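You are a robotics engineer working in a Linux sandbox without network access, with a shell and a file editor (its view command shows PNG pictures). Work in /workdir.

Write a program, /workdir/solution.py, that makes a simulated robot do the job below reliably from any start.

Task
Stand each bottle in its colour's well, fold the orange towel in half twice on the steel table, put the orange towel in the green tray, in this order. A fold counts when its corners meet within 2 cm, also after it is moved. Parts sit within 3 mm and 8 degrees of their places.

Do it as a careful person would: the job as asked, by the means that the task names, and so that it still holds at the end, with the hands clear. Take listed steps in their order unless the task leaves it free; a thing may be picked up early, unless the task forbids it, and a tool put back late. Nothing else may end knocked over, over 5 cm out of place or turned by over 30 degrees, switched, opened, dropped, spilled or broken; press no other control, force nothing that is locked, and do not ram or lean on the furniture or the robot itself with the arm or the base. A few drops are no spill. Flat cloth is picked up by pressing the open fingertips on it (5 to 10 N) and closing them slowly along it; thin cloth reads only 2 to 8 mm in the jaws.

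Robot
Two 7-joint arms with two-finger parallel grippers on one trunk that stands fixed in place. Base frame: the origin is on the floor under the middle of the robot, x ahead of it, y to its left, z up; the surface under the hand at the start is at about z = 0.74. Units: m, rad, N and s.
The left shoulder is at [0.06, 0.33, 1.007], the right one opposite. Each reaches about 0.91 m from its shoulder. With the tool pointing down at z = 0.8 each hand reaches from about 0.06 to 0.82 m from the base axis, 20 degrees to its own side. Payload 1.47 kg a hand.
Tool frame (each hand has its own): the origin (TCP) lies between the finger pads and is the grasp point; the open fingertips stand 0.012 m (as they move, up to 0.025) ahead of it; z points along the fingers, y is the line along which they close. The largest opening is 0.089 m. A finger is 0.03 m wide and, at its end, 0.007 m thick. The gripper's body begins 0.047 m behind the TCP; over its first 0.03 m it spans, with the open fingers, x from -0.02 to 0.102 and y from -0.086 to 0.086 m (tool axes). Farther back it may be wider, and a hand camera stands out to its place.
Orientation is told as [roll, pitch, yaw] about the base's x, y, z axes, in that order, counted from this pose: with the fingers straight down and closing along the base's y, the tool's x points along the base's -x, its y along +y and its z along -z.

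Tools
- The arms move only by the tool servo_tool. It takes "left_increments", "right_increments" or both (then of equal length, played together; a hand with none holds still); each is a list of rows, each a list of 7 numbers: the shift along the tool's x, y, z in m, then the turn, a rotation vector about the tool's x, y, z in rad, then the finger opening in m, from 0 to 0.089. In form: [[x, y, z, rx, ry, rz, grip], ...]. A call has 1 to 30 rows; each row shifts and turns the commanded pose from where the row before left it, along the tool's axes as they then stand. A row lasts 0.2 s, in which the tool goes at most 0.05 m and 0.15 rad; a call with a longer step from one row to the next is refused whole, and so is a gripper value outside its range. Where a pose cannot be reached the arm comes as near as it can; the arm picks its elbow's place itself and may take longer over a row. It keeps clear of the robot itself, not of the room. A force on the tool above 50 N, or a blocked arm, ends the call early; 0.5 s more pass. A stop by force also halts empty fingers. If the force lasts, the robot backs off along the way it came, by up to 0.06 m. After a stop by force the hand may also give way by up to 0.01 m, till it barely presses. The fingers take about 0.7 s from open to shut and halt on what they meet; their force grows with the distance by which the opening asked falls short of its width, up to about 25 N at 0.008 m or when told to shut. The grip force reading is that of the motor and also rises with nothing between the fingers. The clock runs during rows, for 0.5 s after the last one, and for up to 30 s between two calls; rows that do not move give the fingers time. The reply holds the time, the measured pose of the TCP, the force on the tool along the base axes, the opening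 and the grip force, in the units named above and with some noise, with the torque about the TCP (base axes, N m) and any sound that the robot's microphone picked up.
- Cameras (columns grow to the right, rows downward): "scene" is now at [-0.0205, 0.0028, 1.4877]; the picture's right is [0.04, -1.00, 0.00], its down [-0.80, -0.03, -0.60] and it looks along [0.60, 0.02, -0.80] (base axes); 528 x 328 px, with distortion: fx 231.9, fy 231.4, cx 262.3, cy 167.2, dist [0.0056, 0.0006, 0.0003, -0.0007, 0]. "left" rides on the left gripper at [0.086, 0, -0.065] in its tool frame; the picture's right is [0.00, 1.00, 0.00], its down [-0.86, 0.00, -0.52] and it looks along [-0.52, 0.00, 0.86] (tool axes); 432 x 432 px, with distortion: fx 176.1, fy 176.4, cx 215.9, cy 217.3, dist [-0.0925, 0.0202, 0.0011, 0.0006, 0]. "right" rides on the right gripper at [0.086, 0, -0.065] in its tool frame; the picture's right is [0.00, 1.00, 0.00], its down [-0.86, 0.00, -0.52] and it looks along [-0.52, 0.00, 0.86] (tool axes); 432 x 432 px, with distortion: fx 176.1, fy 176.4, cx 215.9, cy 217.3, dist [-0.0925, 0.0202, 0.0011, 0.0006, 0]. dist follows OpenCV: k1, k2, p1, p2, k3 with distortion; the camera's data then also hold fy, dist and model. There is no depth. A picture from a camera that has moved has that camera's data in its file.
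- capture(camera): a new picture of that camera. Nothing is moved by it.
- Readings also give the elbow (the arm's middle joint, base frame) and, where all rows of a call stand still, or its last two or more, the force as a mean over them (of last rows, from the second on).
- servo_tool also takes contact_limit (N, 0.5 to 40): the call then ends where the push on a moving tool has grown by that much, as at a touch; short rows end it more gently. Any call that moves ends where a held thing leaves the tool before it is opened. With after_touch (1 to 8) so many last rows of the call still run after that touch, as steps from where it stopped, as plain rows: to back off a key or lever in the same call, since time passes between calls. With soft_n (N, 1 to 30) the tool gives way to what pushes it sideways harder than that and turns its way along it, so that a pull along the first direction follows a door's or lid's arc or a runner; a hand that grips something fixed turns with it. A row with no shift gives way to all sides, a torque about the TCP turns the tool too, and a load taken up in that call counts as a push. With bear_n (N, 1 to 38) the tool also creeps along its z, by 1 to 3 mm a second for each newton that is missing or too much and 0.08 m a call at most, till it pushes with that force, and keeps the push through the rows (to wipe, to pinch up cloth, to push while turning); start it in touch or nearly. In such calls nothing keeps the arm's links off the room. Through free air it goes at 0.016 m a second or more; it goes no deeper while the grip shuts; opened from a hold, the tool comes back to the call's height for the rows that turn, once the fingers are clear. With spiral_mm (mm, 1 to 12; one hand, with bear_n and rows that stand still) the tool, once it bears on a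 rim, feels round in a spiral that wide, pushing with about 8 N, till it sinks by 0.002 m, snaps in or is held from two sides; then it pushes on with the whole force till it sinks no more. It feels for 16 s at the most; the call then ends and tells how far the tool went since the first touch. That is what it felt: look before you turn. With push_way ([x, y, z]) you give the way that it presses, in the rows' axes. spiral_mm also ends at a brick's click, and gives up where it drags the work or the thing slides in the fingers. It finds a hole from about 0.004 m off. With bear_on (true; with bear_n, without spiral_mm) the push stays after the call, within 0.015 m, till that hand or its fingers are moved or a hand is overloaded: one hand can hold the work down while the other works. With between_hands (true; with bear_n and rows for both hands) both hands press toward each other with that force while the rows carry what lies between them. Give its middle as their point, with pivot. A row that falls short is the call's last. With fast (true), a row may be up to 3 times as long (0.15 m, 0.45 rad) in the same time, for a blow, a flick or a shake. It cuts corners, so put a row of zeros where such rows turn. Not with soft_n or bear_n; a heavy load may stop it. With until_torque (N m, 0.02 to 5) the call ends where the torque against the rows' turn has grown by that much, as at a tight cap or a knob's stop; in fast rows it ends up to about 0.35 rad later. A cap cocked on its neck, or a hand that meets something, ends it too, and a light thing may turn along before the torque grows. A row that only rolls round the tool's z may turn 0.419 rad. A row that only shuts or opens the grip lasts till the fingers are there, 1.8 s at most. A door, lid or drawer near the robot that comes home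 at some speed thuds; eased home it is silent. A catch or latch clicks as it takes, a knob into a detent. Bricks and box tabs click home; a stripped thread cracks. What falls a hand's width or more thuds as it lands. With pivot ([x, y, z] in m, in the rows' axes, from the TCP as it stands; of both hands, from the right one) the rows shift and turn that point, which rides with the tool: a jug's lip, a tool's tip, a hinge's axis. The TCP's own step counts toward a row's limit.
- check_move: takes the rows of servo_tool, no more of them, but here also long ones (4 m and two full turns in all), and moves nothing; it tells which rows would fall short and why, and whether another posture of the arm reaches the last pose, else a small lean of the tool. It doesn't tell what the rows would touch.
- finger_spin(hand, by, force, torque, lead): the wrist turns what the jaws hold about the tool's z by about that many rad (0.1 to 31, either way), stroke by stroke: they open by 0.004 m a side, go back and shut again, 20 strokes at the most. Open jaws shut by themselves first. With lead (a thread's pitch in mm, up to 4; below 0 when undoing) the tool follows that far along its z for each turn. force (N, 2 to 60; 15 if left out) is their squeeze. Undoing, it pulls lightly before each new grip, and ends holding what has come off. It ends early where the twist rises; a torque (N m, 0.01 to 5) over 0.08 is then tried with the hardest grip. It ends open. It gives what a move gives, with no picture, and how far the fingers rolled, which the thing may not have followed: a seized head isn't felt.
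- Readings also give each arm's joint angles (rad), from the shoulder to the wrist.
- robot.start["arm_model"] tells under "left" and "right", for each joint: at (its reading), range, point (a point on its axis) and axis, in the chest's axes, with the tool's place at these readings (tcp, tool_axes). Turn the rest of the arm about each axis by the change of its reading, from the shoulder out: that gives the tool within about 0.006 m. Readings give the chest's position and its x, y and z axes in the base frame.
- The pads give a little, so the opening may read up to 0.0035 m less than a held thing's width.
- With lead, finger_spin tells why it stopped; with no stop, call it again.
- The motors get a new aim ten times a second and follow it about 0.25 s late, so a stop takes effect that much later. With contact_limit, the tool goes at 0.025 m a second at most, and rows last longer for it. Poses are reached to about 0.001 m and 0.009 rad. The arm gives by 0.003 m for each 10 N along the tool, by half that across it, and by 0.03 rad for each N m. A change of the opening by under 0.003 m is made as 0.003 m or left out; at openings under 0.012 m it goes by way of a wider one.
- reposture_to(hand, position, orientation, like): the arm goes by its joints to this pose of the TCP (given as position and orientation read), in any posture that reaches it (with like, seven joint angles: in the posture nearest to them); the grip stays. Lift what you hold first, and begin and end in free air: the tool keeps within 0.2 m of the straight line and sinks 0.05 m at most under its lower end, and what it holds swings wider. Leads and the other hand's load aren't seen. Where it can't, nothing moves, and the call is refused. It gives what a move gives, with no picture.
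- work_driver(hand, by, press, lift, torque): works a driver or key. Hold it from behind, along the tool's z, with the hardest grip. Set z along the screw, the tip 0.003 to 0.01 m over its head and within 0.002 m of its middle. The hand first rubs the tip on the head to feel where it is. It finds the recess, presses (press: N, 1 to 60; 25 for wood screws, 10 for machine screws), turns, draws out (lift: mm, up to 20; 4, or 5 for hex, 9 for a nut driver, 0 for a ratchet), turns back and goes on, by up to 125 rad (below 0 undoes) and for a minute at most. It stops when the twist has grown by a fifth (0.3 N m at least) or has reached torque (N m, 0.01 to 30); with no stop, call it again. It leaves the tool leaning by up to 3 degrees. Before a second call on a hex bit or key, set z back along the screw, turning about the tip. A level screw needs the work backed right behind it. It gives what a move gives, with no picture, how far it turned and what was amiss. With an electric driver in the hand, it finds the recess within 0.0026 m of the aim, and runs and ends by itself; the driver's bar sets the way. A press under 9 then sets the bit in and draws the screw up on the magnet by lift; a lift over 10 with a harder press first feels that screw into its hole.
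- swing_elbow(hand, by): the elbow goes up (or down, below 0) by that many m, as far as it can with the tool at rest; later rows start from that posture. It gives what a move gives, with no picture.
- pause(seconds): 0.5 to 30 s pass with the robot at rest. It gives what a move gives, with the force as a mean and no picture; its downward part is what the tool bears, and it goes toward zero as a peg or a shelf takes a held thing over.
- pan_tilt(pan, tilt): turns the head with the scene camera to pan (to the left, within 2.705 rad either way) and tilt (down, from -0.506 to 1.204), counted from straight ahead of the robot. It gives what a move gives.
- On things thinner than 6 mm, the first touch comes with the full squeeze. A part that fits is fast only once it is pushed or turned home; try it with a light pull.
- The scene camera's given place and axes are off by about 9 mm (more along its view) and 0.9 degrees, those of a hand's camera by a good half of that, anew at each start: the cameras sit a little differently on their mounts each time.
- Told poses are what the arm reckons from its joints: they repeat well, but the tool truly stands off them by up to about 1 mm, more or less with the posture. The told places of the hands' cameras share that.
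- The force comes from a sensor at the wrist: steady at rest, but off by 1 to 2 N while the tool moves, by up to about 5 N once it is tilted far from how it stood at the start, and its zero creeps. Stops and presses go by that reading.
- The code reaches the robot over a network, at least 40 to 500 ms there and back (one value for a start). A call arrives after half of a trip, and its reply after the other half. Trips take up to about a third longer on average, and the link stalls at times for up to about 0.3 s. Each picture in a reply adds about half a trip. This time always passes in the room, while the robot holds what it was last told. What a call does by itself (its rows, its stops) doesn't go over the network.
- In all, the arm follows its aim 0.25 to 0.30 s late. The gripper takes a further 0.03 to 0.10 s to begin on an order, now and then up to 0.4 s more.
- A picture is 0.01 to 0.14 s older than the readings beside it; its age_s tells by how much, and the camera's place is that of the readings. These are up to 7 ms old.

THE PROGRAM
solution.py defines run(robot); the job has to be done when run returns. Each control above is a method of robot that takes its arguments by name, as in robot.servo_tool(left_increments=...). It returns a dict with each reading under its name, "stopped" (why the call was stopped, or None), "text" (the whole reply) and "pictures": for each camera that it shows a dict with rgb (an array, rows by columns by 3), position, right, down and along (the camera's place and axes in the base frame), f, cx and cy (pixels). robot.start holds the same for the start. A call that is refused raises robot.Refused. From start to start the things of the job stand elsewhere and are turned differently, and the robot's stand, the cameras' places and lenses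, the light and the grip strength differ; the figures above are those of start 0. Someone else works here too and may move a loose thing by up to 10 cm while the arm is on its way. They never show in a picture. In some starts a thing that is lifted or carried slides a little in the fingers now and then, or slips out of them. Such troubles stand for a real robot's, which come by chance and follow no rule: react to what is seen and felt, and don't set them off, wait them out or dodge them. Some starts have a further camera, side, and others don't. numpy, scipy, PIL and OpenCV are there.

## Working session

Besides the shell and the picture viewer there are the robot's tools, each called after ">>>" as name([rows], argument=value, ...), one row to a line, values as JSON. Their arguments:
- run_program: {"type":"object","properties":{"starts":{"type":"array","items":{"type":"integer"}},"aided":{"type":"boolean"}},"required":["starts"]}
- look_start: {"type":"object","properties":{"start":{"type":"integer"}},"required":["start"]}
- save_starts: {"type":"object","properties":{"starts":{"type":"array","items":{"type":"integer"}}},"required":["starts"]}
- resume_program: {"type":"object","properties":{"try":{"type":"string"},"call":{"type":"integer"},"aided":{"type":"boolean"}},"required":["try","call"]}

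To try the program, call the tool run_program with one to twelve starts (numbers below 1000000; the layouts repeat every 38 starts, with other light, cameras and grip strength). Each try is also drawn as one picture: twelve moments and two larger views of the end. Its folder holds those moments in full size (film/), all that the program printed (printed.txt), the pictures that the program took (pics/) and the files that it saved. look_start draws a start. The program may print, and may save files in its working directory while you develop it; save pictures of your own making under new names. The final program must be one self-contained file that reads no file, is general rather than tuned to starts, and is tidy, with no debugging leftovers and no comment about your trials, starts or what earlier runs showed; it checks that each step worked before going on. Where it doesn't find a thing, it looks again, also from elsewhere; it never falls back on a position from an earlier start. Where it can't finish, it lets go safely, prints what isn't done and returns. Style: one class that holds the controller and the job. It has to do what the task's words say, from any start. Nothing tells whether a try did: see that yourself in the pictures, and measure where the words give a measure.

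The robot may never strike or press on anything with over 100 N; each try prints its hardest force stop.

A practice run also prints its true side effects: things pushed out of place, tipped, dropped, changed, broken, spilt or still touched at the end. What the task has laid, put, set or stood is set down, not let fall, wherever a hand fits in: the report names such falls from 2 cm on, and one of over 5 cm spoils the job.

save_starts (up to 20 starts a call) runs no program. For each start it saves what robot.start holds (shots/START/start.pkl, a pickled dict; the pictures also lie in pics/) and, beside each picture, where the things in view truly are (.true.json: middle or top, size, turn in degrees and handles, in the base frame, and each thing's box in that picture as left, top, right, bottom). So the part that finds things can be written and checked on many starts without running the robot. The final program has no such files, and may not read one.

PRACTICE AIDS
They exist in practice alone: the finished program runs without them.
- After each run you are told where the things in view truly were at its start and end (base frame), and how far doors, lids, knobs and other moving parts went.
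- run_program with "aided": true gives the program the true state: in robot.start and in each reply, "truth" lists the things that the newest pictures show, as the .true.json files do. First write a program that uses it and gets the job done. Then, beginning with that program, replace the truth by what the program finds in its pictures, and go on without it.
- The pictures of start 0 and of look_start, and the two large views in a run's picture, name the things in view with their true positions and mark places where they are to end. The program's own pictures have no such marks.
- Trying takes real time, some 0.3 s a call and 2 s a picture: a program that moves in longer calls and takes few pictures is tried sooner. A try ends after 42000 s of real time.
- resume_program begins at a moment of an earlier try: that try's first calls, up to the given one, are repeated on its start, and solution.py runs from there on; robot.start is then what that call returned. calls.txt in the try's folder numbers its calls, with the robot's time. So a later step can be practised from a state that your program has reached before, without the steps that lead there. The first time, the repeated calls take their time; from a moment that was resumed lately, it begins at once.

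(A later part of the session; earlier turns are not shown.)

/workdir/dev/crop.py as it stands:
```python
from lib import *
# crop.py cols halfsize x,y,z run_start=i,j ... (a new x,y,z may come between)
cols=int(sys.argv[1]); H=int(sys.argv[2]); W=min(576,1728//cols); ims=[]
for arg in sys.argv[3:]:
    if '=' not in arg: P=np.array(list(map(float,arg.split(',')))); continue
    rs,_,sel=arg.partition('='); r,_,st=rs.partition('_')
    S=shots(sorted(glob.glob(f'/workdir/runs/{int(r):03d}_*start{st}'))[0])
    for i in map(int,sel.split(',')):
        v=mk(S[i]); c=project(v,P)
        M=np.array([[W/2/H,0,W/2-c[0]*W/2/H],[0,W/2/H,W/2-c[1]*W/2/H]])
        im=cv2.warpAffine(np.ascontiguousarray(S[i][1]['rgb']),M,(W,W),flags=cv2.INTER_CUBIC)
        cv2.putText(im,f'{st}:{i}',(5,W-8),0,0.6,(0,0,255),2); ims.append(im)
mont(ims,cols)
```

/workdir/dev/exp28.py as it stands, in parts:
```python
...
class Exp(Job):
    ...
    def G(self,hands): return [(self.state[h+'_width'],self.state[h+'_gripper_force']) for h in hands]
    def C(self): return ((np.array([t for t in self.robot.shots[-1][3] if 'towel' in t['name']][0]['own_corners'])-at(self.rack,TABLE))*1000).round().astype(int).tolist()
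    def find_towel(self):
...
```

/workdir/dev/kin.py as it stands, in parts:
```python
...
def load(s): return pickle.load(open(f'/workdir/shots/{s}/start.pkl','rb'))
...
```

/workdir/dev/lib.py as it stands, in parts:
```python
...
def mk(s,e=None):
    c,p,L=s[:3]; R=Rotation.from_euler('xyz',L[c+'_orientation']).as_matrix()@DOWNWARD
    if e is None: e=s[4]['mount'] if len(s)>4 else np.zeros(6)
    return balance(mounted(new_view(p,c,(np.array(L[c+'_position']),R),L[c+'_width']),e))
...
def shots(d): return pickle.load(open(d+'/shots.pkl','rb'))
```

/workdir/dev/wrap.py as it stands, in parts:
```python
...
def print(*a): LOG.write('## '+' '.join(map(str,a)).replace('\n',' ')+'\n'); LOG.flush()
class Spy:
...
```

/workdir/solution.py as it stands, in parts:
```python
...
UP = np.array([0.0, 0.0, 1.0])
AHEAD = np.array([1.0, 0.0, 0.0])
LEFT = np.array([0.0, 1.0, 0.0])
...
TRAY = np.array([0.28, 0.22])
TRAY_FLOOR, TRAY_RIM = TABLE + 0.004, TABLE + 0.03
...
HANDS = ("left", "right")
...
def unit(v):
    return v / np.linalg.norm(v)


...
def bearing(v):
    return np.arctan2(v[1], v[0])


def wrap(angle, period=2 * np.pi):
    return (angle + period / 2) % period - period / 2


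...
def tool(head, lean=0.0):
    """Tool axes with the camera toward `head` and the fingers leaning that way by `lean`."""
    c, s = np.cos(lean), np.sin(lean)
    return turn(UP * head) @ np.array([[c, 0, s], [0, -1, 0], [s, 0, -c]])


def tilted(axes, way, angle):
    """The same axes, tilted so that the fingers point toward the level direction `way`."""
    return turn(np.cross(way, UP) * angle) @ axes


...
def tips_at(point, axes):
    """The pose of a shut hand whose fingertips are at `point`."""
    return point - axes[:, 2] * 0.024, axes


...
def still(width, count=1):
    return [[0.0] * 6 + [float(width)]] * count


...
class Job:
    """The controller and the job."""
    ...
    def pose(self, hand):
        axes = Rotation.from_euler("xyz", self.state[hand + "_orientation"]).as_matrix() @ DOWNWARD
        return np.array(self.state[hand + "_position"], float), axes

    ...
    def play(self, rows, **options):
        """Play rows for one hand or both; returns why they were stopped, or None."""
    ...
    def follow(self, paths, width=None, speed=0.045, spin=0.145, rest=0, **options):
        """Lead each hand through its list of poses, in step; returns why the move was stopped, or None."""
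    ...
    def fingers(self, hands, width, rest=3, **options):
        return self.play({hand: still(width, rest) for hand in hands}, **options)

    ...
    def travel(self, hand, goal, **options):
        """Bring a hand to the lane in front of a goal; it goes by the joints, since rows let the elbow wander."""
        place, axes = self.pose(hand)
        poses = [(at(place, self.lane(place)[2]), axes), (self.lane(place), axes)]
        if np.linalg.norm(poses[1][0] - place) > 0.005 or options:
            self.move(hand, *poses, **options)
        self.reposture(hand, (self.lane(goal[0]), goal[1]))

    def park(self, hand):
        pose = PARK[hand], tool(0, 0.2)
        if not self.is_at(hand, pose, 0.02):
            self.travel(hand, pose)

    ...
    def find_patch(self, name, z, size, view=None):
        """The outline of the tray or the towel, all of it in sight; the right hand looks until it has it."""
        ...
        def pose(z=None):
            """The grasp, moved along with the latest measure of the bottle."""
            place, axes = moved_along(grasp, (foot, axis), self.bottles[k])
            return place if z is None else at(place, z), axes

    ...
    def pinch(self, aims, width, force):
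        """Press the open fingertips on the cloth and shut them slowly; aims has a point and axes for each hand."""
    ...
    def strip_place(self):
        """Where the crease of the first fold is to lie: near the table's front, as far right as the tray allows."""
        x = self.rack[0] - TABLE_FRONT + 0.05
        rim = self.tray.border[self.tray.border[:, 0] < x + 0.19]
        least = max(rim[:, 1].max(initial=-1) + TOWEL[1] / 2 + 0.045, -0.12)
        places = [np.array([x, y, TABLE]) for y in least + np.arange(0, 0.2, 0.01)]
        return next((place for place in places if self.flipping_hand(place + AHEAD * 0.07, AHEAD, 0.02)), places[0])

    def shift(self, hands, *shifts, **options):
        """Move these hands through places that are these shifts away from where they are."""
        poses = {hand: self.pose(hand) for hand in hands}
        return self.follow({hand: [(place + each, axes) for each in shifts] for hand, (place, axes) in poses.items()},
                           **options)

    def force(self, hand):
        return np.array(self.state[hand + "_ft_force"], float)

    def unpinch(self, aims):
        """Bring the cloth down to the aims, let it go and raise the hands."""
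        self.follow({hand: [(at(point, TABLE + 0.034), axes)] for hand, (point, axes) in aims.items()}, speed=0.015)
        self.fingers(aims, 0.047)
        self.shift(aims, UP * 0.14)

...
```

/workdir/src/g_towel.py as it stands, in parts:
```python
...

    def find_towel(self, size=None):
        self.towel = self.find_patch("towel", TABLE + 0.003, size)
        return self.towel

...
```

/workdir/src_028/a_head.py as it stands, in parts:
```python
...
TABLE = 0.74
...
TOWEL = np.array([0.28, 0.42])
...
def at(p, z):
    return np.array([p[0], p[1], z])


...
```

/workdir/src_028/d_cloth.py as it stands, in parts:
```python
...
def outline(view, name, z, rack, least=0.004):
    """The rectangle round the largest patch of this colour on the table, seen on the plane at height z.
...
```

View /workdir/dev/a.png

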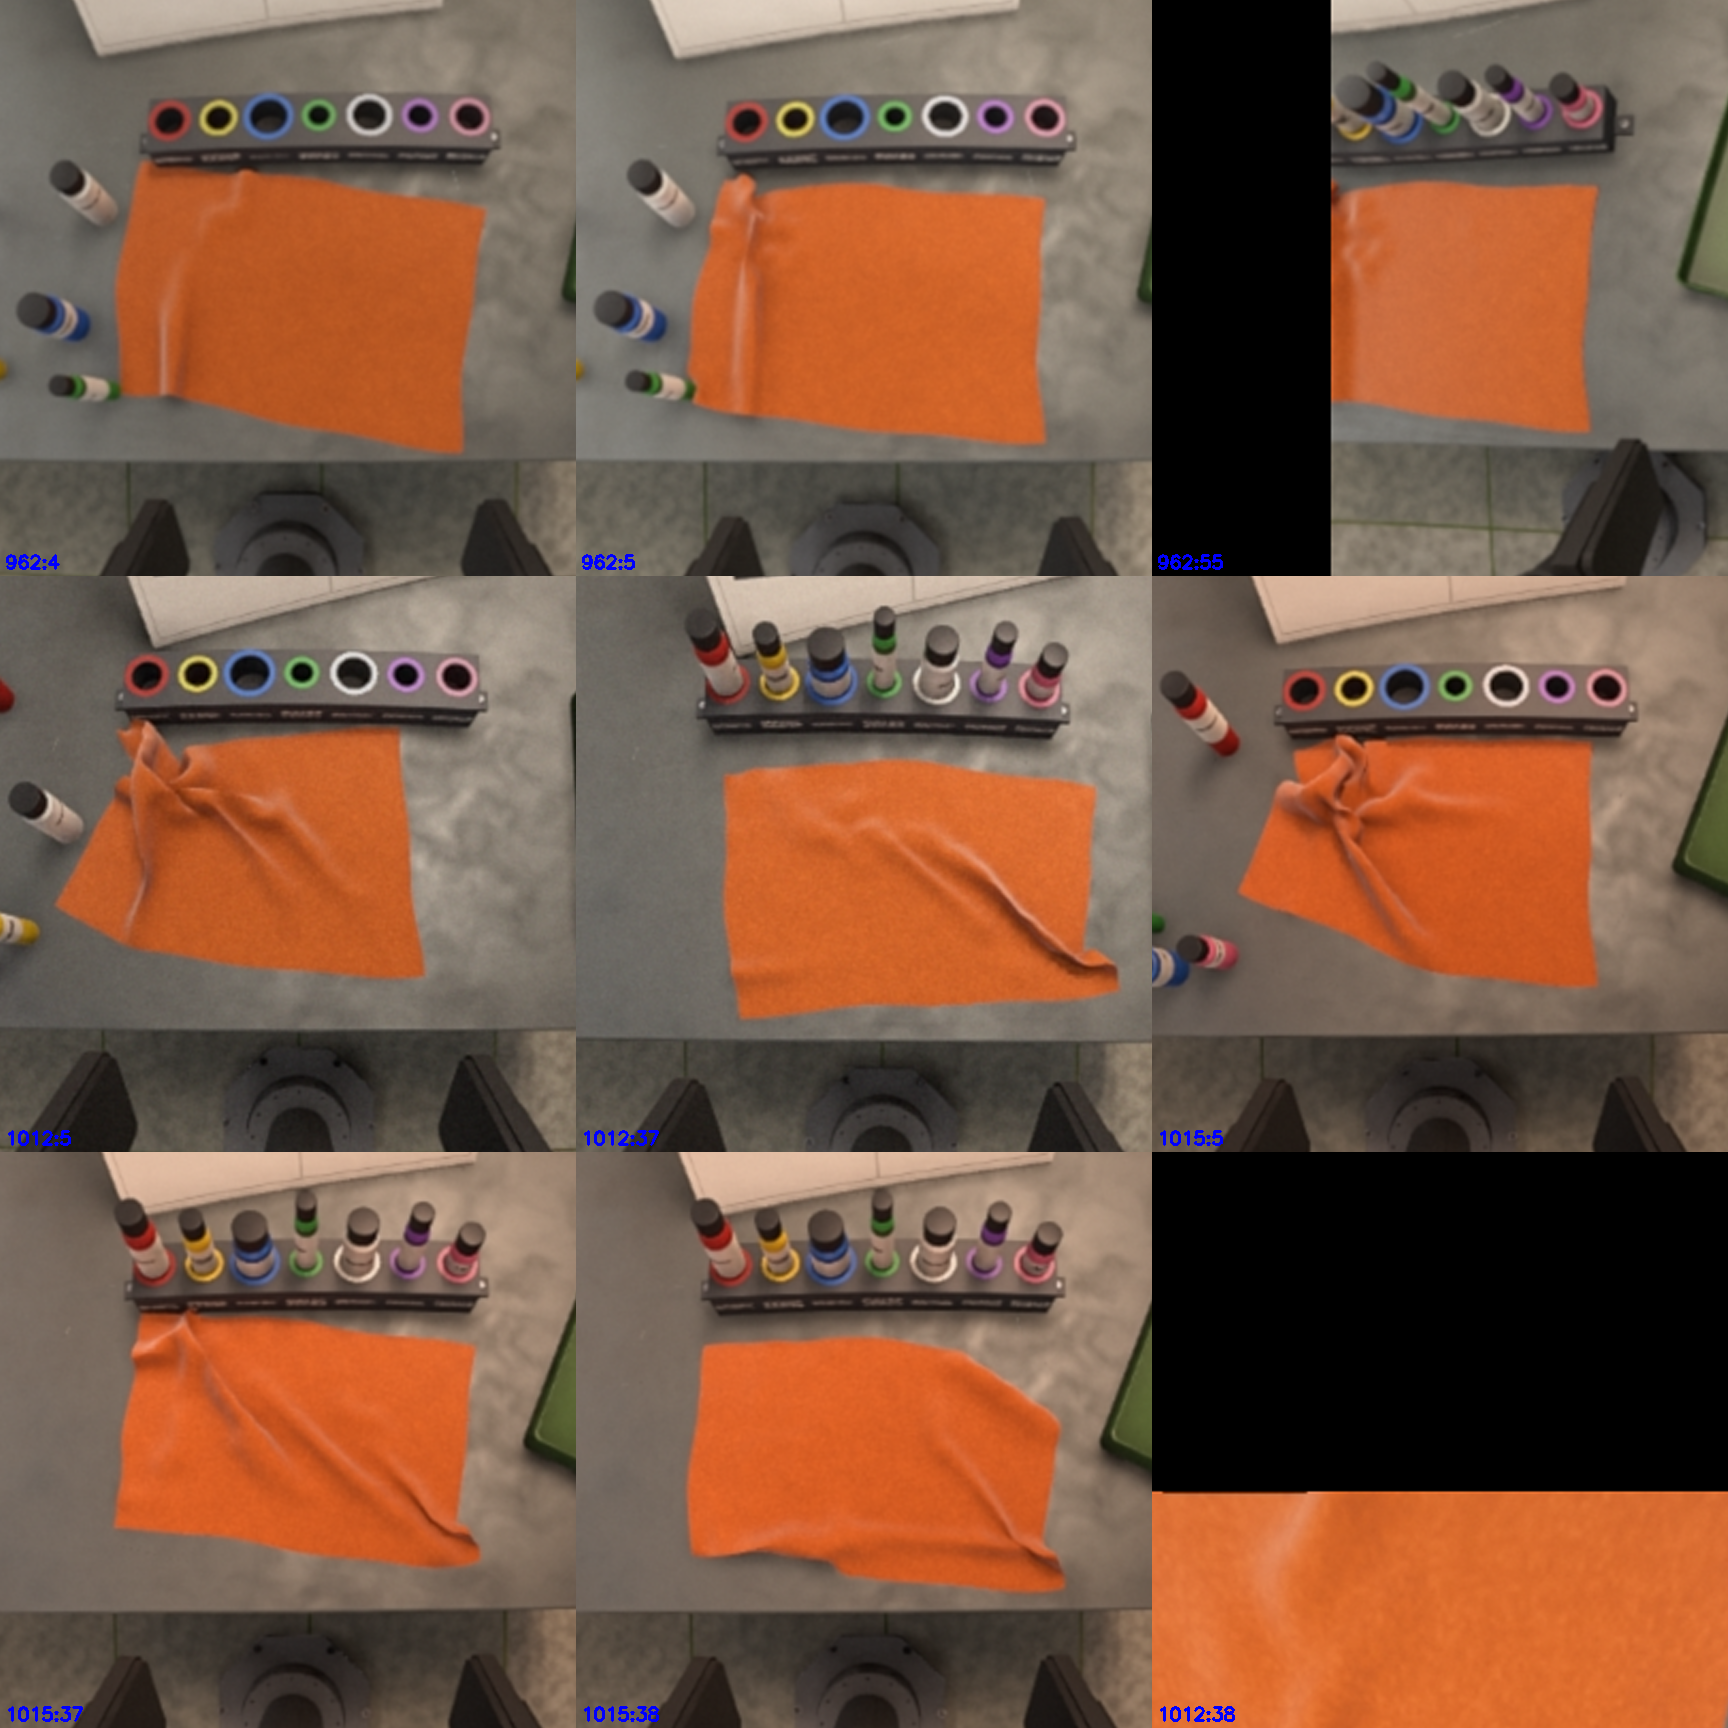

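```bash
cd /workdir; for s in 1012 1015; do echo == $s; grep -E "spread_towel" runs/029_start$s/log.txt | grep -vE "travel|park" | sed -e 's/ M\[[^]]*\]//; s/ q\[[^]]*\]//; s/, /,/g; s/<spread_towel//' | cut -c1-140 | grep -vE "pinch . +p" ; done | awk 'NR<50'
```

```text
== 1012
350 613 pinch l {'bear_n': 7} p[0.5253,0.228,0.7649] F[0.1,1.1,7.2] w0.0473 g2  
350 613 pinch r {'bear_n': 7} p[0.4639,-0.0979,0.765] F[-1.0,-0.3,6.6] w0.0467 g1  
351 620 pinch l {'bear_n': 7} p[0.5256,0.2275,0.7665] F[0.6,-0.4,6.8] w0.0024 g6  
351 620 pinch r {'bear_n': 7} p[0.4642,-0.0973,0.7662] F[-0.6,-0.6,6.7] w0.0024 g4  
353 626 hang_and_lay l  p[0.687,0.1373,1.0119] F[0.6,-0.1,-0.1] w0.0024 g7  
353 626 hang_and_lay r  p[0.6874,-0.2058,1.0117] F[-1.1,0.2,-0.4] w0.0024 g4  
354 630 hang_and_lay l  p[0.4451,0.1375,0.7864] F[0.4,0.1,-0.1] w0.0024 g7  
354 630 hang_and_lay r  p[0.4466,-0.2085,0.7852] F[-0.6,0.4,-0.3] w0.0024 g3  
355 631 release_end l  p[0.4346,0.1375,0.7839] F[0.7,-0.1,-0.3] w0.0024 g7  
356 633 release_end l  p[0.4343,0.1375,0.7834] F[0.4,0.4,-0.1] w0.0304 g0  
357 635 release_end l  p[0.415,0.1371,0.8998] F[0.3,0.5,-0.1] w0.0304 g0  
358 636 release_end r  p[0.4363,-0.2092,0.7832] F[-0.7,-0.4,0.2] w0.0024 g3  
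359 638 release_end r  p[0.4363,-0.2092,0.7832] F[-0.6,-0.4,0.5] w0.0296 g0  
360 640 release_end r  p[0.4157,-0.2074,0.8994] F[-0.7,-0.1,-0.1] w0.0296 g0  
== 1015
355 655 pinch l {'bear_n': 7} p[0.5504,0.1517,0.7651] F[-1.2,0.4,7.8] w0.0473 g2  
355 655 pinch r {'bear_n': 7} p[0.4608,-0.1727,0.7649] F[-0.9,-0.1,7.6] w0.0475 g1  
356 658 pinch l {'bear_n': 7} p[0.5511,0.1517,0.7666] F[-1.2,-0.7,6.4] w0.0025 g27  
356 658 pinch r {'bear_n': 7} p[0.4618,-0.1731,0.7667] F[0.2,-1.3,7.0] w0.0025 g28  
358 664 hang_and_lay l  p[0.6865,0.1403,1.0231] F[0.5,-3.8,-5.8] w0.0025 g28  
358 664 hang_and_lay r  p[0.6875,-0.2083,1.0137] F[0.2,0.6,0.3] w0.0025 g28  
359 669 hang_and_lay l  p[0.452,0.1369,0.7887] F[7.0,-4.0,-0.4] w0.0025 g28  
359 669 hang_and_lay r  p[0.4471,-0.2098,0.7854] F[0.6,1.0,0.3] w0.0025 g28  
360 670 release_end l  p[0.4392,0.1371,0.7826] F[7.5,-3.5,-0.3] w0.0025 g28  
361 672 release_end l  p[0.4397,0.1374,0.7827] F[0.6,-0.5,-0.1] w0.0305 g0  
362 674 release_end l  p[0.4171,0.137,0.8985] F[0.2,-0.7,0.0] w0.0305 g0  
363 676 release_end r  p[0.4363,-0.2103,0.7823] F[0.4,0.0,-0.2] w0.0025 g28  
364 678 release_end r  p[0.4366,-0.21,0.7828] F[0.4,-0.3,0.3] w0.0305 g0  
365 680 release_end r  p[0.416,-0.2088,0.8998] F[0.2,-0.2,0.3] w0.0305 g0  
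376 704 pinch l {'bear_n': 7} p[0.4928,0.1253,0.765] F[-1.0,0.9,7.5] w0.0480 g2  
376 704 pinch r {'bear_n': 7} p[0.4574,-0.2024,0.7647] F[-0.8,-1.2,7.3] w0.0475 g1  
377 707 pinch l {'bear_n': 7} p[0.4924,0.1251,0.7665] F[-1.2,-0.4,6.9] w0.0025 g28  
377 707 pinch r {'bear_n': 7} p[0.4573,-0.2023,0.7662] F[-0.7,-0.2,7.5] w0.0025 g28  
379 713 hang_and_lay l  p[0.688,0.1363,1.0137] F[-0.1,-1.4,-0.4] w0.0025 g28  
379 713 hang_and_lay r  p[0.6879,-0.2072,1.012] F[0.3,0.4,0.4] w0.0025 g28  
380 717 hang_and_lay l  p[0.4462,0.1364,0.785] F[0.2,-2.3,-0.1] w0.0025 g28  
380 717 hang_and_lay r  p[0.4456,-0.2089,0.7861] F[0.6,1.1,0.0] w0.0025 g28  
381 719 release_end l  p[0.4357,0.1359,0.7833] F[0.5,-1.9,-0.4] w0.0025 g28  
382 720 release_end l  p[0.4362,0.1365,0.7833] F[0.6,-0.2,-0.3] w0.0305 g0  
383 722 release_end l  p[0.4162,0.1367,0.8999] F[-0.1,-0.8,-0.3] w0.0305 g0  
384 724 release_end r  p[0.4344,-0.2094,0.783] F[0.6,0.0,0.3] w0.0025 g27  
385 726 release_end r  p[0.4349,-0.2091,0.7831] F[0.3,-0.5,0.1] w0.0295 g0  
386 728 release_end r  p[0.4149,-0.2083,0.9003] F[0.2,-0.7,0.0] w0.0295 g0  
```

```bash
cd /workdir; for d in runs/*; do s=${d##*start}; case $s in ''|*[!0-9]*) continue;; esac; if [ $((s%38)) = 12 ]; then echo $d $(grep -c first_fold $d/log.txt 2>/dev/null); grep -E "first_fold" $d/log.txt 2>/dev/null | grep -v -E "travel|pic" | sed -e 's/ M\[[^]]*\]//; s/ q\[[^]]*\]//; s/, /,/g' | cut -c1-150 | tail -12;  grep "T towel" $d/log.txt | tail -5; fi; done 2>/dev/null | tail -50
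```

```text
runs/018_start772 0
   T towel [[0.438,-0.285,0.741],[0.717,-0.31,0.741],[0.759,0.108,0.741],[0.483,0.125,0.741]] dmax 507
runs/020_start810 20
257 411 pinch<first_fold l {'bear_n': 7} p[0.6271,0.1075,0.7665] F[9.8,-0.8,7.0] w0.0029 g21  
257 411 pinch<first_fold r {'bear_n': 7} p[0.5831,-0.2674,0.766] F[-1.6,0.1,7.2] w0.0029 g7  
258 413 first_fold<fold_the_towel l  p[0.6227,0.1087,0.896] F[-1.2,0.4,-0.8] w0.0025 g21  
258 413 first_fold<fold_the_towel r  p[0.5814,-0.2682,0.9018] F[-0.6,-0.1,-1.1] w0.0029 g7  
259 414 first_fold<fold_the_towel l  p[0.5977,0.0724,0.9085] F[-1.1,0.3,-0.8] w0.0025 g21  
259 414 first_fold<fold_the_towel r  p[0.598,-0.3049,0.9077] F[-0.8,0.1,-0.8] w0.0029 g7  
260 417 first_fold<fold_the_towel l  p[0.4498,0.0722,0.7726] F[-1.1,0.6,-0.1] w0.0025 g21  
260 417 first_fold<fold_the_towel r  p[0.449,-0.3044,0.7744] F[-0.5,0.2,-0.1] w0.0029 g7  
261 419 first_fold<fold_the_towel l  p[0.4501,0.0723,0.7727] F[-1.0,0.5,-0.5] w0.0243 g0  
261 419 first_fold<fold_the_towel r  p[0.4491,-0.3046,0.7745] F[-0.6,-0.1,-0.5] w0.0249 g0  
262 420 first_fold<fold_the_towel l  p[0.4342,0.073,0.9052] F[-0.9,0.6,-0.6] w0.0243 g0  
262 420 first_fold<fold_the_towel r  p[0.4343,-0.3038,0.9051] F[-0.3,0.3,0.1] w0.0249 g0  
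   T towel [[0.587,0.129,0.741],[0.565,0.129,0.741],[0.549,0.093,0.741],[0.566,-0.046,0.744]] dmax 176
   T towel [[0.583,0.141,0.741],[0.562,0.136,0.741],[0.545,0.097,0.741],[0.567,-0.042,0.744]] dmax 183
   T towel [[0.575,0.06,0.814],[0.557,0.042,0.815],[0.546,0.084,0.741],[0.561,-0.052,0.743]] dmax 136
   T towel [[0.55,-0.55,0.96],[0.61,-0.487,0.82],[0.615,-0.219,0.741],[0.61,-0.375,0.751]] dmax 402
   T towel [[0.773,-0.616,0.745],[0.651,-0.496,0.745],[0.571,-0.231,0.741],[0.624,-0.365,0.75]] dmax 434
runs/029_start962 0
   T towel [[0.429,-0.276,0.741],[0.709,-0.297,0.741],[0.759,0.109,0.741],[0.485,0.124,0.743]] dmax 507
   T towel [[0.421,-0.258,0.741],[0.699,-0.292,0.741],[0.763,0.109,0.741],[0.488,0.126,0.741]] dmax 501
   T towel [[0.432,-0.266,0.741],[0.712,-0.273,0.741],[0.741,0.1,0.741],[0.48,0.123,0.741]] dmax 478
   T towel [[0.432,-0.266,0.741],[0.712,-0.273,0.741],[0.742,0.101,0.741],[0.474,0.14,0.741]] dmax 480
   T towel [[0.692,-0.319,0.741],[0.663,-0.305,0.741],[0.702,-0.041,0.741],[0.63,-0.105,0.741]] dmax 278
```

```bash
cd /workdir/dev; cat lib.py; cat > t28.py <<'E'
from lib import *
def corners(t): return np.array([at(t.border[np.argmax(t.border@(a*t.u+b*t.v))],TABLE) for a,b in((-1,-1),(1,-1),(1,1),(-1,1))])
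def sides(C): return np.linalg.norm((C-np.roll(C,-1,0))[:,:2],axis=1)-np.tile(TOWEL,2)
for d in sorted(glob.glob('/workdir/runs/02[2-3]_*')+glob.glob('/workdir/runs/029_*')+glob.glob('/workdir/runs/028_*')):
    try: S=shots(d)
    except Exception: continue
    I=[i for i,s in enumerate(S) if 'find_towel' in s[4]['where'] and 'fold_the_towel' in s[4]['where']]
    for i in I[:4]:
        v=mk(S[i]); t=outline(v,'towel',TABLE+.003,S[i][4]['rack'])
        if t is None or not t.whole or t.size[0]<.2: continue
        T=[x for x in S[i][3] or [] if 'towel' in x['name']]
        print(d[-13:].replace('_start',' '),int(d.split('start')[1])%38,i,((t.size-TOWEL)*1000).round().astype(int),round(t.fill,3),(sides(corners(t))*1000).round().astype(int),(sides(np.array(T[0]['own_corners']))*1000).round().astype(int) if T else '')
E
python3 t28.py
```

```text
import glob,pickle,time,sys,os
exec(compile(''.join(open(f).read() for f in sorted(glob.glob('/workdir/src/[a-m]_*.py'))),'src','exec'))
np.set_printoptions(precision=4,suppress=True,linewidth=170)
def mk(s,e=None):
    c,p,L=s[:3]; R=Rotation.from_euler('xyz',L[c+'_orientation']).as_matrix()@DOWNWARD
    if e is None: e=s[4]['mount'] if len(s)>4 else np.zeros(6)
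    return balance(mounted(new_view(p,c,(np.array(L[c+'_position']),R),L[c+'_width']),e))
def mont(ims,cols,f='/workdir/dev/a.png'):
    ims=list(ims)
    while len(ims)%cols: ims.append(np.zeros_like(ims[0]))
    cv2.imwrite(f,np.vstack([np.hstack(ims[i:i+cols]) for i in range(0,len(ims),cols)])[...,::-1])
def img(v): return np.clip(v.rgb*120,0,255).astype(np.uint8)
def runs(n): return sorted(glob.glob(f'/workdir/runs/{n:03d}_*'),key=lambda d:int(d.split('start')[-1]))
def shots(d): return pickle.load(open(d+'/shots.pkl','rb'))
/022 874 0 12 [0 0] 0.994 [-4 -4 -6  0] [1 2 0 2]
/022 875 1 13 [-1 -7] 0.995 [ -6 -10  -6  -6] [ 0 -4 -1  2]
/022 876 2 13 [-2 -8] 0.998 [ -6 -12  -8  -4] [-1 -7 -1  3]
/022 877 3 12 [-2 -4] 0.994 [ -6 -10  -6  -4] [0 0 0 2]
/022 889 15 13 [ 0 -4] 0.995 [ -6 -10  -4  -2] [ 0 -3  0  3]
/022 897 23 13 [ 0 -1] 0.995 [-6 -1 -4 -1] [0 2 0 3]
/022 903 29 13 [-1 -5] 0.994 [ -4 -10  -6  -2] [ 1 -2  0  3]
/022 910 36 12 [0 0] 0.994 [-6 -2 -2  0] [0 3 0 3]
/022 911 37 12 [ 0 -3] 0.995 [-6 -4 -6 -4] [0 2 0 3]
/022 912 0 12 [-2 -3] 0.993 [-6 -6 -4 -4] [0 2 0 2]
/022 948 36 12 [-1 -3] 0.993 [-6 -4 -4 -6] [0 3 0 3]
/022 949 37 12 [1 0] 0.993 [-4 -4 -4 -2] [0 2 0 3]
023 1005 17 33 [2 0] 0.995 [ 0 -4 -2 -4] [0 2 0 2]
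023 1006 18 38 [ 0 -6] 0.995 [ -6 -12  -4  -4] [-2 -4  0  3]
023 1012 24 33 [-3 -4] 0.995 [-6 -9 -7 -2] [-1 -1 -1  2]
023 1012 24 36 [ -79 -184] 1.026 [-118 -198  -22 -198] [-143 -171  -22 -264]
023 1015 27 43 [ 0 -4] 0.996 [-4 -9 -1 -1] [ 0 -6 -6  2]
023 1016 28 33 [ 0 -2] 0.992 [-1 -3 -5 -6] [1 2 0 1]
023 1018 30 32 [-2 -7] 0.995 [ -4 -12  -3  -4] [ 0 -2  0  3]
023 1019 31 35 [-1 -4] 0.993 [-4 -4 -8 -4] [ 0  2 -5  2]
023 1022 34 35 [ 0 -2] 0.993 [-6 -6 -4 -2] [0 3 0 3]
/023 851 15 38 [ 1 -3] 0.996 [-4 -4  2 -4] [ 0 -1 -3  2]
/028 100 24 10 [-36 -76] 0.935 [ -11 -265  -13  -13] [  -7 -267  -25  -10]
/028 100 24 11 [-10 -35] 0.973 [-22 -26 -68 -12] [ -23  -19 -105  -23]
/028 100 24 12 [-46 -15] 0.932 [ -38  -16 -103   -6] [ -40   -7 -157  -33]
/028 138 24 10 [  41 -194] 0.809 [  75 -316  -57 -182] [ -65 -209 -181  -67]
/028 138 24 11 [ -72 -100] 0.875 [ -56 -213 -123  -81] [ -66 -200 -170  -79]
s/028 24 24 10 [ -27 -101] 0.942 [  -5 -148  -98  -34] [   0 -153 -123  -25]
s/028 27 27 8 [  2 -37] 0.91 [   2 -108  -36    2] [   0 -112  -40   -2]
s/028 27 27 9 [-8 -4] 0.97 [-20  -2 -58   6] [-22   0 -57 -15]
s/028 27 27 10 [-15  -1] 0.977 [-30   0 -65  -4] [-30  -4 -61 -54]
s/028 27 27 11 [-68  -3] 0.984 [-70 -11 -92  20] [ -70  -14 -142  -21]
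s/028 62 24 10 [-31 -83] 0.969 [ -41 -149  -69  -21] [ -32 -187  -78  -20]
s/028 62 24 11 [-31 -82] 0.964 [ -43 -149  -69  -21] [ -32 -187  -78  -20]
s/028 65 27 10 [-19 -78] 0.902 [  -7 -192  -50  -26] [  -1 -220  -30   -9]
s/028 65 27 11 [-10 -14] 0.985 [-30 -12 -10 -16] [-22  -7  -6  -9]
s/028 65 27 12 [-11 -13] 0.974 [-38 -16 -10 -18] [-34  -6  -4 -14]
s/028 65 27 13 [-54  -8] 1.018 [-67 -11 -16 -18] [-61  -4  -9 -15]
029 1010 22 39 [-1 -2] 0.995 [-4 -4 -4 -2] [ 0  2 -1  2]
029 1011 23 35 [ 1 -4] 0.996 [-2 -8 -6 -2] [ 0 -4 -1  2]
029 1012 24 36 [-21 -66] 0.95 [  -3 -124  -52  -15] [   1 -109  -74   -5]
029 1012 24 37 [-12 -19] 0.972 [-54  -8 -15  -6] [-48  -7 -14  -5]
029 1012 24 40 [-12 -18] 0.972 [-50 -10 -15  -7] [-48  -7 -14  -5]
029 1012 24 43 [-12 -19] 0.971 [-51 -10 -15  -9] [-48  -7 -14  -5]
029 1015 27 36 [ -7 -54] 0.903 [  -4  -84 -103  -11] [   0  -78 -107   -3]
029 1015 27 37 [-23 -38] 0.997 [-36 -37 -33 -18] [-35 -36 -32 -10]
029 1015 27 38 [-22 -16] 0.949 [-94 -11 -44  -8] [-85 -40 -74  -7]
029 1015 27 41 [-21 -15] 0.949 [-94 -11 -44  -8] [-85 -40 -74  -7]
029 1023 35 35 [ 1 -4] 0.994 [ -4 -10  -2  -4] [ 1 -4  0  2]
/029 953 3 32 [ 0 -4] 0.995 [ -6 -10  -2  -2] [ 0 -3  1  3]
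/029 957 7 32 [-2 -6] 0.996 [ -6 -10  -4  -4] [-2 -2  0  3]
/029 962 12 56 [ -1 -27] 0.985 [ -2 -47 -16 -19] [  0 -45  -9 -12]
/029 965 15 32 [ 1 -4] 0.995 [ -4 -10  -2  -4] [ 0 -4 -1  3]
/029 979 29 34 [-1 -5] 0.995 [ -2 -10  -4  -4] [ 0 -2  0  3]
/029 982 32 40 [ 0 -5] 0.995 [-2 -8 -4 -4] [ 0 -4  0  3]
/029 985 35 40 [ 0 -6] 0.995 [ -2 -10  -4  -4] [ 0 -3  0  3]
```

>>> save_starts(starts=[962,1012,1015])

```text
shots/962: start.pkl, pics/000_scene.true.json, pics/000_right.true.json, pics/000_left.true.json
shots/1012: start.pkl, pics/000_scene.true.json, pics/000_right.true.json, pics/000_left.true.json
shots/1015: start.pkl, pics/000_scene.true.json, pics/000_right.true.json, pics/000_left.true.json
```

```bash
cd /workdir; grep -E "^(332|345|350) " runs/029_start962/calls.txt runs/029_start1012/calls.txt runs/029_start1015/calls.txt | cut -c1-160; head -3 runs/029_start962/calls.txt | cut -c1-200; grep -E "^33[0-3] " runs/029_start962/log.txt | cut -c1-80;  grep -E "^34[3-6] " runs/029_start1012/log.txt | cut -c1-80; grep -E "^3(48|49|50|51) " runs/029_start1015/log.txt | cut -c1-80
cat > dev/res.py <<'E'

import os
CFG=eval(open('/workdir/dev/cfg.txt').read())
def corners_(t): return np.array([at(t.border[np.argmax(t.border@(a*t.u+b*t.v))],TABLE) for a,b in((-1,-1),(1,-1),(1,1),(-1,1))])
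def sides_(C): return ((np.linalg.norm((C-np.roll(C,-1,0))[:,:2],axis=1)-np.tile(TOWEL,2))*1000).round().astype(int).tolist()
class Exp(Job):
    def find_towel(self):
        r=Job.find_towel(self); T=[t for t in self.robot.shots[-1][3] or [] if 'towel' in t['name']]
        print('RES towel pic',len(self.robot.shots)-1,self.towel.size,round(self.towel.fill,3),sides_(corners_(self.towel)),sides_(np.array(T[0]['own_corners'])) if T else ''); return r
exec(open('/workdir/dev/exp.py').read())
def run(robot):
    st=CFG['start']; S=pickle.load(open(f'/workdir/runs/{CFG["run"]}_start{st}/shots.pkl','rb')); base=pickle.load(open(f'/workdir/shots/{st}/start.pkl','rb'))
    spy=Spy(robot); spy.start={**base,**robot.start}; job=spy.job=Exp(spy)
    S=[s for s in S if s[4]['n']<=CFG['call']]
    job.rack=S[-1][4]['rack']
    for s in S: job.mounts[s[0]]=s[4]['mount']
    try:
        job.tray=job.find_patch('tray',TRAY_RIM,TRAY); job.experiment()
    except Exception: print('EXC',traceback.format_exc())
    print('wall',round(time.time()-T0)); pickle.dump(spy.shots,open('shots.pkl','wb'))
E
cat > dev/exp.py <<'E'
class Exp(Exp):
    def spread_towel(self,kind):
        towel, inset = self.towel, 0.035
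        C=corners_(towel); corners=C[3],C[0]
        v = unit(corners[0] - corners[1])
        aims = {hand: (corner + (np.cross(v, UP) - way) * inset, tool(bearing(-way))) for hand, corner, way in zip(HANDS, corners, (v, -v))}
        self.park("right")
        for hand, aim in aims.items(): self.travel(hand, aim)
        self.fingers(HANDS,.047)
        def tension(): return (self.force('right')-self.force('left'))[1]/2
        idle=tension()
        if not self.pinch(aims, 0.047, 7): return self.unpinch(aims)
        self.play({hand: still(0.004) + still(0.0, 3) for hand in HANDS})
        span=np.linalg.norm(self.pose("left")[0] - self.pose("right")[0])
        length=TOWEL[0]-inset; place=self.strip_place() + AHEAD * (inset + 0.013) + UP * kind.get('low',.04)
        hang = TABLE + 0.007 + length; run = hang - place[2] + 0.02
        def lead(*stations, **options):
            self.follow({hand: [(at(place + AHEAD * ahead + LEFT * side * span / 2, z), tool(-side * np.pi / 2)) for ahead, z in stations] for hand, side in zip(HANDS, (1, -1))}, **options)
        self.shift(HANDS, UP * (hang + 0.05 - self.pose("left")[0][2]), speed=0.025)
        lead((run + 0.015, hang + 0.05), speed=0.025, rest=2)
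        while tension()-idle<kind.get('ten',1.5) and span<.375:
            span+=.006; lead((run + 0.015, hang + 0.05),rest=2)
        print('RES span',span,tension()-idle)
        lead((run + 0.015, hang + 0.003), (run - 0.04, hang - 0.02), (0, place[2]), speed=kind.get('speed',0.02))
        if kind['rel']=='press':
            self.shift(HANDS,UP*(TABLE+.029-place[2]),speed=.01)
            self.fingers(HANDS,0.0,rest=4,bear_n=3)
            self.play({h:[still(w)[0] for w in np.linspace(.013,.06,8)] for h in HANDS},bear_n=3)
            self.shift(HANDS,UP*.12,speed=.03)
        else:
            P={h:self.pose(h) for h in HANDS}; R={h:tilted(P[h][1],AHEAD,.45) for h in HANDS}
            self.follow({h:[tips_at(at(P[h][0],TABLE+.0214),R[h])] for h in HANDS},speed=.02); self.fingers(HANDS,.03)
            self.shift(HANDS,-R['left'][:,2]*.045,-R['left'][:,2]*.045+UP*.08,speed=.025)
    def experiment(self):
        self.find_towel()
        for kind in CFG['kinds']:
            print('RES spread',kind); self.spread_towel(kind); self.find_towel()
E
cat > dev/mkres.sh <<'E'
cd /workdir; echo "$1" > dev/cfg.txt; cat src/[a-g]_*.py dev/wrap.py dev/res.py > solution.py; python3 -c "import solution"; rm -f log.txt; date
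E
sh dev/mkres.sh "dict(run='029',start=1012,call=345,kinds=[dict(rel='press')]*3)"
```

```text
runs/029_start962/calls.txt:332 663.5 s capture
runs/029_start962/calls.txt:345 702.5 s servo_tool
runs/029_start962/calls.txt:350 711.6 s servo_tool
runs/029_start1012/calls.txt:332 577.1 s servo_tool
runs/029_start1012/calls.txt:345 599.3 s capture
runs/029_start1012/calls.txt:350 612.6 s servo_tool
runs/029_start1015/calls.txt:332 609.4 s servo_tool
runs/029_start1015/calls.txt:345 636.7 s reposture_to
runs/029_start1015/calls.txt:350 642.1 s capture
1 3.5 s reposture_to
2 3.8 s capture
3 7.6 s reposture_to
330 662 travel<look_from r rep p[0.4087, -0.0999, 1.0493] F[0.8, -0.5, -1.2] M[0
331 663 look_from<find_patch r  p[0.4089, -0.0995, 1.0507] F[0.8, -0.5, -1.0] M[
332 pic56 right look_from<find_patch
333 667 travel<park r rep p[0.32, -0.5805, 1.0296] F[0.4, -0.1, -0.4] M[0.02, 0.
343 598 travel<look_from r rep p[0.358, 0.0003, 1.0503] F[-0.5, -0.6, 0.4] M[0.0
344 599 look_from<find_patch r  p[0.3582, 0.0, 1.0504] F[-0.4, -0.6, 0.3] M[0.06
345 pic36 right look_from<find_patch
346 603 travel<park r rep p[0.3204, -0.5802, 1.0306] F[-0.7, -0.3, 0.1] M[0.04, 
348 641 travel<look_from r rep p[0.3589, -0.0504, 1.05] F[0.2, -0.3, 0.1] M[0.05
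349 642 look_from<find_patch r  p[0.3591, -0.0519, 1.0497] F[0.4, -0.4, 0.3] M[0
350 pic36 right look_from<find_patch
351 646 travel<park r rep p[0.3202, -0.5806, 1.0298] F[0.0, 0.0, 0.2] M[0.0, -0.
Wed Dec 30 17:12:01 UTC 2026
```

>>> resume_program(try="029_start1012", call=344, aided=true)

```text
start 1012: the program ran to its end; ended at 775 s after 78 calls; force stops 0; side effects: none; picture: runs/031_start1012/film.png
truly, at the start (base frame, m): red care bottle middle [0.743, 0.35, 0.784], turned 139.0 degrees; yellow care bottle middle [0.469, 0.305, 0.779], turned -21.0 degrees; blue care bottle middle [0.479, 0.417, 0.774], turned 2.0 degrees; green care bottle middle [0.562, 0.404, 0.787], turned -63.0 degrees; white care bottle middle [0.586, 0.26, 0.777], turned 17.0 degrees; purple care bottle middle [0.429, 0.36, 0.782], turned 44.0 degrees; pink care bottle middle [0.605, 0.487, 0.772], turned 114.0 degrees; orange towel middle [0.556, 0.016, 0.741], its own corners [[0.398, -0.191, 0.741], [0.677, -0.205, 0.741], [0.707, 0.213, 0.741], [0.429, 0.23, 0.741]], 100% lying open; steel table top [0.74, 0.0, 0.74], turned -90.0 degrees; tray top [0.612, -0.422, 0.744], turned -90.0 degrees
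truly, at the end (base frame, m): red care bottle middle [0.739, 0.164, 0.789], turned 34.0 degrees; yellow care bottle middle [0.739, 0.109, 0.784], turned -81.0 degrees; blue care bottle middle [0.739, 0.055, 0.779], turned 77.0 degrees; green care bottle middle [0.739, 0.0, 0.792], turned -153.0 degrees; white care bottle middle [0.739, -0.055, 0.782], turned -28.0 degrees; purple care bottle middle [0.739, -0.111, 0.787], turned -16.0 degrees; pink care bottle middle [0.74, -0.166, 0.777], turned 25.0 degrees; orange towel middle [0.542, -0.036, 0.741], its own corners [[0.396, -0.249, 0.741], [0.672, -0.249, 0.741], [0.68, 0.16, 0.751], [0.408, 0.169, 0.741]], 100% lying open; steel table top [0.74, 0.0, 0.74], turned -90.0 degrees; tray top [0.612, -0.422, 0.744], turned -90.0 degrees
```

```bash
cd /workdir; grep -E "RES|EXC|wall" runs/031_start1012/log.txt | cut -c1-200; cd dev; python3 crop.py 4 135 0.55,-0.02,0.74 31_1012=$(grep -oE "RES towel pic [0-9]+" ../runs/031_start1012/log.txt | awk '{print $4}' | paste -sd,)
```

```text
## RES towel pic 1 [0.2586 0.3535] 0.951 [-5, -122, -53, -14] [1, -109, -74, -5]
## RES spread {'rel': 'press'}
## RES span 0.35796624080885786 2.1
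## RES towel pic 2 [0.2701 0.4063] 0.996 [-20, -14, -14, -12] [-13, -13, -16, -8]
## RES spread {'rel': 'press'}
## RES span 0.35370014894247515 2.7
## RES towel pic 3 [0.2721 0.4104] 0.999 [-22, -13, -6, -6] [-16, -13, -8, -2]
## RES spread {'rel': 'press'}
## RES span 0.35229647368140626 3.4000000000000004
## RES towel pic 4 [0.2734 0.4116] 1.0 [-10, -12, -4, -8] [-4, -11, -8, -2]
## wall 5534
```

View /workdir/dev/a.png

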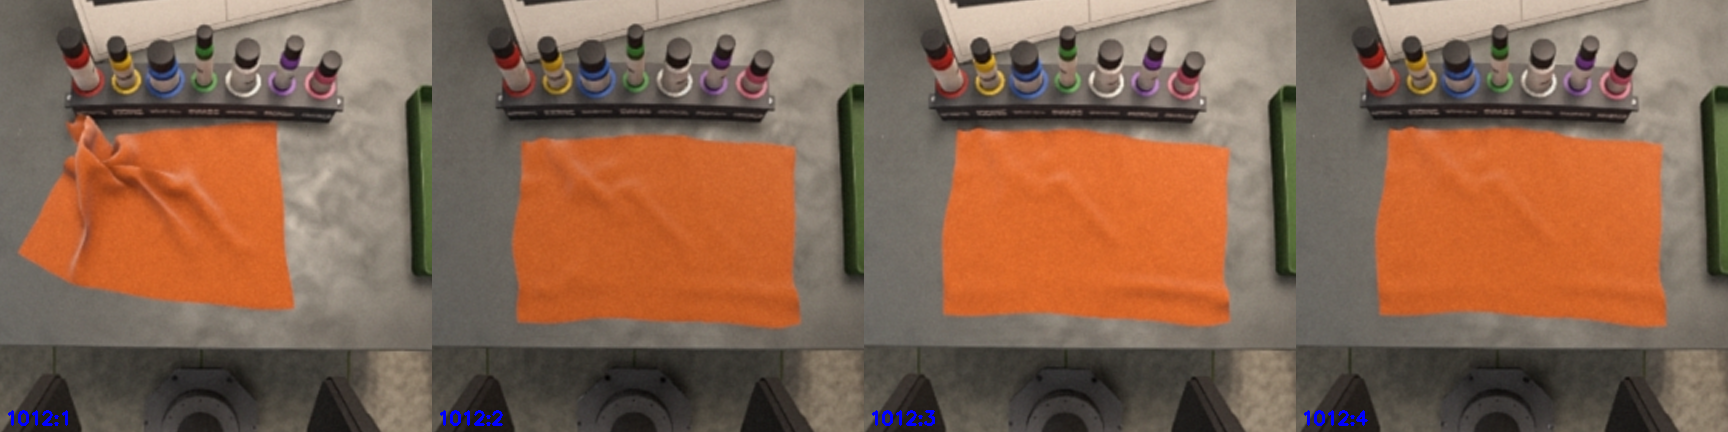

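```bash
cd /workdir; grep -H "## wall" runs/029_*/log.txt runs/023_*/log.txt | sed 's/runs.//; s/.log.txt:## wall//' | paste -sd' '; ls -l --time-style=full-iso runs/029_*/log.txt runs/031_*/log.txt | awk '{print $7,$9}' | cut -c1-8,19-; uptime
```

```text
029_start1010 3157 029_start1011 3276 029_start1012 5955 029_start1015 7052 029_start1023 3365 029_start953 3158 029_start957 3314 029_start962 4076 029_start965 3083 029_start979 3105 029_start982 3688 029_start985 3604 023_start1005 2798 023_start1006 2232 023_start1010 1661 023_start1011 1875 023_start1012 1537 023_start1015 1988 023_start1016 2641 023_start1018 2558 023_start1019 2707 023_start1022 2589 023_start1023 2581 023_start851 2504
15:05:11 runs/029_start1010/log.txt
15:05:05 runs/029_start1011/log.txt
15:49:45 runs/029_start1012/log.txt
16:07:44 runs/029_start1015/log.txt
15:08:41 runs/029_start1023/log.txt
15:05:14 runs/029_start953/log.txt
15:07:21 runs/029_start957/log.txt
15:18:28 runs/029_start962/log.txt
15:04:01 runs/029_start965/log.txt
15:02:17 runs/029_start979/log.txt
15:14:05 runs/029_start982/log.txt
15:10:33 runs/029_start985/log.txt
18:45:52 runs/031_start1012/log.txt
 20:43:22 up 1 day,  4:13,  0 users,  load average: 0.00, 0.00, 0.00
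```

```bash
cd /workdir; sed -n 1,60p dev/exp26.py | cut -c1-220; for d in runs/026_*; do echo $d; grep -h RES $d/log.txt | cut -c1-260 | head -6; done
```

```text
RNG=np.random.default_rng()
class Exp(Job):
    def rack_the_bottles(self): pass
    def calibrate_cameras(self): pass
    def put_towel_in_tray(self): pass
    def first_fold(self): raise RuntimeError('enough')
    def G(self): return [(self.state[h+'_width'],self.state[h+'_gripper_force']) for h in HANDS]
    def pinch(self,aims,width,force):
        def over(point, gap): return at(point, TABLE + tip_reach(width) + gap)
        self.follow({hand: [(over(point, gap), axes) for gap in (0.05, 0.02, 0.012, 0.005)] for hand, (point, axes) in aims.items()}, width, speed=0.04)
        self.fingers(aims, width, rest=4, bear_n=force)
        widths = [*np.linspace(width, 0.013, int(np.ceil((width - 0.013) / 0.007)) + 1)[1:]]
        self.play({hand: [still(each)[0] for each in widths] for hand in aims}, bear_n=force,bear_on=True)
        self.fingers(aims,0.); print('RES V1',self.G())
        return all(map(self.pinches, aims))
    def squeeze(self):
        for name in RNG.permutation(['V2','V3','V4']):
            weak=[h for h in HANDS if self.state[h+'_gripper_force']<15]
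            if not weak: break
            if name=='V2': self.play({h:still(.008,1)+still(0.,3) for h in weak})
            if name=='V3': self.play({h:still(.004,1)+still(0.,3) for h in weak})
            if name=='V4': self.play({h:still(.013,2)+still(0.,3) for h in weak},bear_n=7)
            print('RES',name,self.G())
        return all(map(self.pinches,HANDS))
    def touches_rack(self):
        r=Job.touches_rack(self); C=np.array([t for t in self.robot.shots[-1][3] if 'towel' in t['name']][0]['own_corners'])-at(self.rack,TABLE)
        print('RES touches',r,'pic',len(self.robot.shots)-1,self.towel.size,round(self.towel.fill,3),(C*1000).round().astype(int).tolist()); return r
    def shift_both(self,*a,**k):
        r=Job.shift_both(self,*a,**k)
        if 'contact_limit' in k: print('RES tug',(r or '')[:100],[self.state[h+'_ft_force'] for h in HANDS],self.G())
        return r
def run(robot):
    spy=Spy(robot); job=spy.job=Exp(spy)
    try: job.work()
    except Exception: print('EXC',traceback.format_exc())
    print('wall',round(time.time()-T0)); pickle.dump(spy.shots,open('shots.pkl','wb'))
runs/026_start100
## RES touches True pic 4 [0.2785 0.4173] 0.994 [[-350, -191, 1], [-71, -205, 1], [-41, 213, 1], [-319, 230, 1]]
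## RES touches True pic 5 [0.2776 0.4109] 0.987 [[-368, -173, 1], [-90, -198, 1], [-40, 213, 1], [-314, 238, 1]]
## RES V1 [(0.0048, 7.8), (0.0044, 5.9)]
## RES V2 [(0.0029, 14.4), (0.0023, 28.1)]
## RES V4 [(0.0029, 9.8), (0.0023, 27.7)]
## RES V3 [(0.0023, 28.2), (0.0023, 28.1)]
runs/026_start103
## RES touches True pic 4 [0.2797 0.4153] 0.997 [[-350, -218, 1], [-70, -233, 1], [-46, 180, 10], [-319, 203, 1]]
## RES touches True pic 5 [0.2766 0.3786] 0.936 [[-407, -146, 0], [-136, -218, 1], [-47, 178, 1], [-321, 132, 1]]
## RES V1 [(0.0, 22.8), (0.0047, 8.0)]
## RES touches True pic 6 [0.2732 0.3812] 0.93 [[-400, -146, 13], [-144, -219, 1], [-49, 179, 1], [-323, 133, 1]]
## RES V1 [(0.0, 22.4), (0.0023, 28.3)]
## RES touches True pic 7 [0.2689 0.383 ] 0.931 [[-400, -146, 12], [-154, -219, 1], [-49, 178, 1], [-323, 134, 1]]
runs/026_start24
## RES touches True pic 4 [0.2777 0.4176] 0.994 [[-346, -191, 1], [-67, -205, 1], [-37, 213, 1], [-315, 230, 1]]
## RES touches True pic 5 [0.2764 0.4102] 0.991 [[-361, -175, 1], [-82, -196, 1], [-36, 213, 1], [-308, 238, 1]]
## RES V1 [(0.0031, 10.0), (0.0035, 4.6)]
## RES V3 [(0.0023, 27.8), (0.0023, 28.0)]
## RES tug stopped in row 19 (left hand): the held thing left the tool; the commanded pose is now the measured  [[0.1, 0.3, -0.5], [1.2, 1.4, -0.3]] [(0.0, 22.2), (0.0023, 27.5)]
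## RES touches True pic 6 [0.2477 0.3877] 1.006 [[-362, -170, 1], [-110, -189, 1], [-39, 205, 12], [-277, 231, 1]]
runs/026_start27
## RES touches True pic 4 [0.284  0.4221] 0.997 [[-346, -216, 1], [-66, -231, 1], [-42, 182, 10], [-315, 205, 1]]
## RES touches True pic 5 [0.2808 0.3721] 0.921 [[-395, -139, 1], [-122, -204, 1], [-42, 180, 1], [-313, 121, 1]]
## RES V1 [(0.0, 22.9), (0.0023, 7.7)]
## RES touches True pic 6 [0.2752 0.3813] 0.917 [[-392, -136, 4], [-144, -212, 1], [-43, 181, 1], [-314, 121, 1]]
## RES V1 [(0.0, 22.7), (0.004, 8.0)]
## RES touches True pic 7 [0.2773 0.386 ] 0.908 [[-403, -127, -8], [-155, -215, 1], [-43, 181, 1], [-315, 123, 1]]
runs/026_start62
## RES touches True pic 4 [0.2794 0.4212] 0.996 [[-342, -199, 1], [-63, -213, 1], [-33, 205, 1], [-311, 222, 1]]
## RES touches True pic 5 [0.2787 0.392 ] 0.963 [[-370, -165, 1], [-91, -193, 1], [-35, 206, 1], [-311, 190, 1]]
## RES V1 [(0.0032, 4.2), (0.0026, 24.8)]
## RES V2 [(0.0016, 15.2), (0.0026, 25.2)]
## RES tug stopped in row 22 (left hand): the held thing left the tool; the commanded pose is now the measured  [[0.3, 0.3, -0.1], [1.0, 0.8, 0.0]] [(0.0, 6.1), (0.0026, 25.3)]
## RES touches True pic 6 [0.2588 0.378 ] 0.968 [[-381, -158, 1], [-116, -189, 1], [-36, 200, 11], [-244, 223, 1]]
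runs/026_start65
## RES touches True pic 4 [0.2786 0.4134] 0.998 [[-344, -216, 1], [-64, -231, 1], [-40, 182, 10], [-313, 205, 1]]
## RES touches True pic 5 [0.2753 0.372 ] 0.934 [[-394, -146, 1], [-121, -209, 1], [-41, 180, 1], [-314, 134, 1]]
## RES V1 [(0.0, 19.6), (0.0029, 9.5)]
## RES touches True pic 6 [0.2722 0.3791] 0.93 [[-397, -141, 11], [-142, -218, 1], [-44, 181, 1], [-319, 136, 1]]
## RES V1 [(0.0, 21.2), (0.0036, 4.4)]
## RES touches True pic 7 [0.2644 0.3796] 0.929 [[-394, -142, 10], [-151, -216, 1], [-44, 181, 1], [-319, 136, 1]]
```

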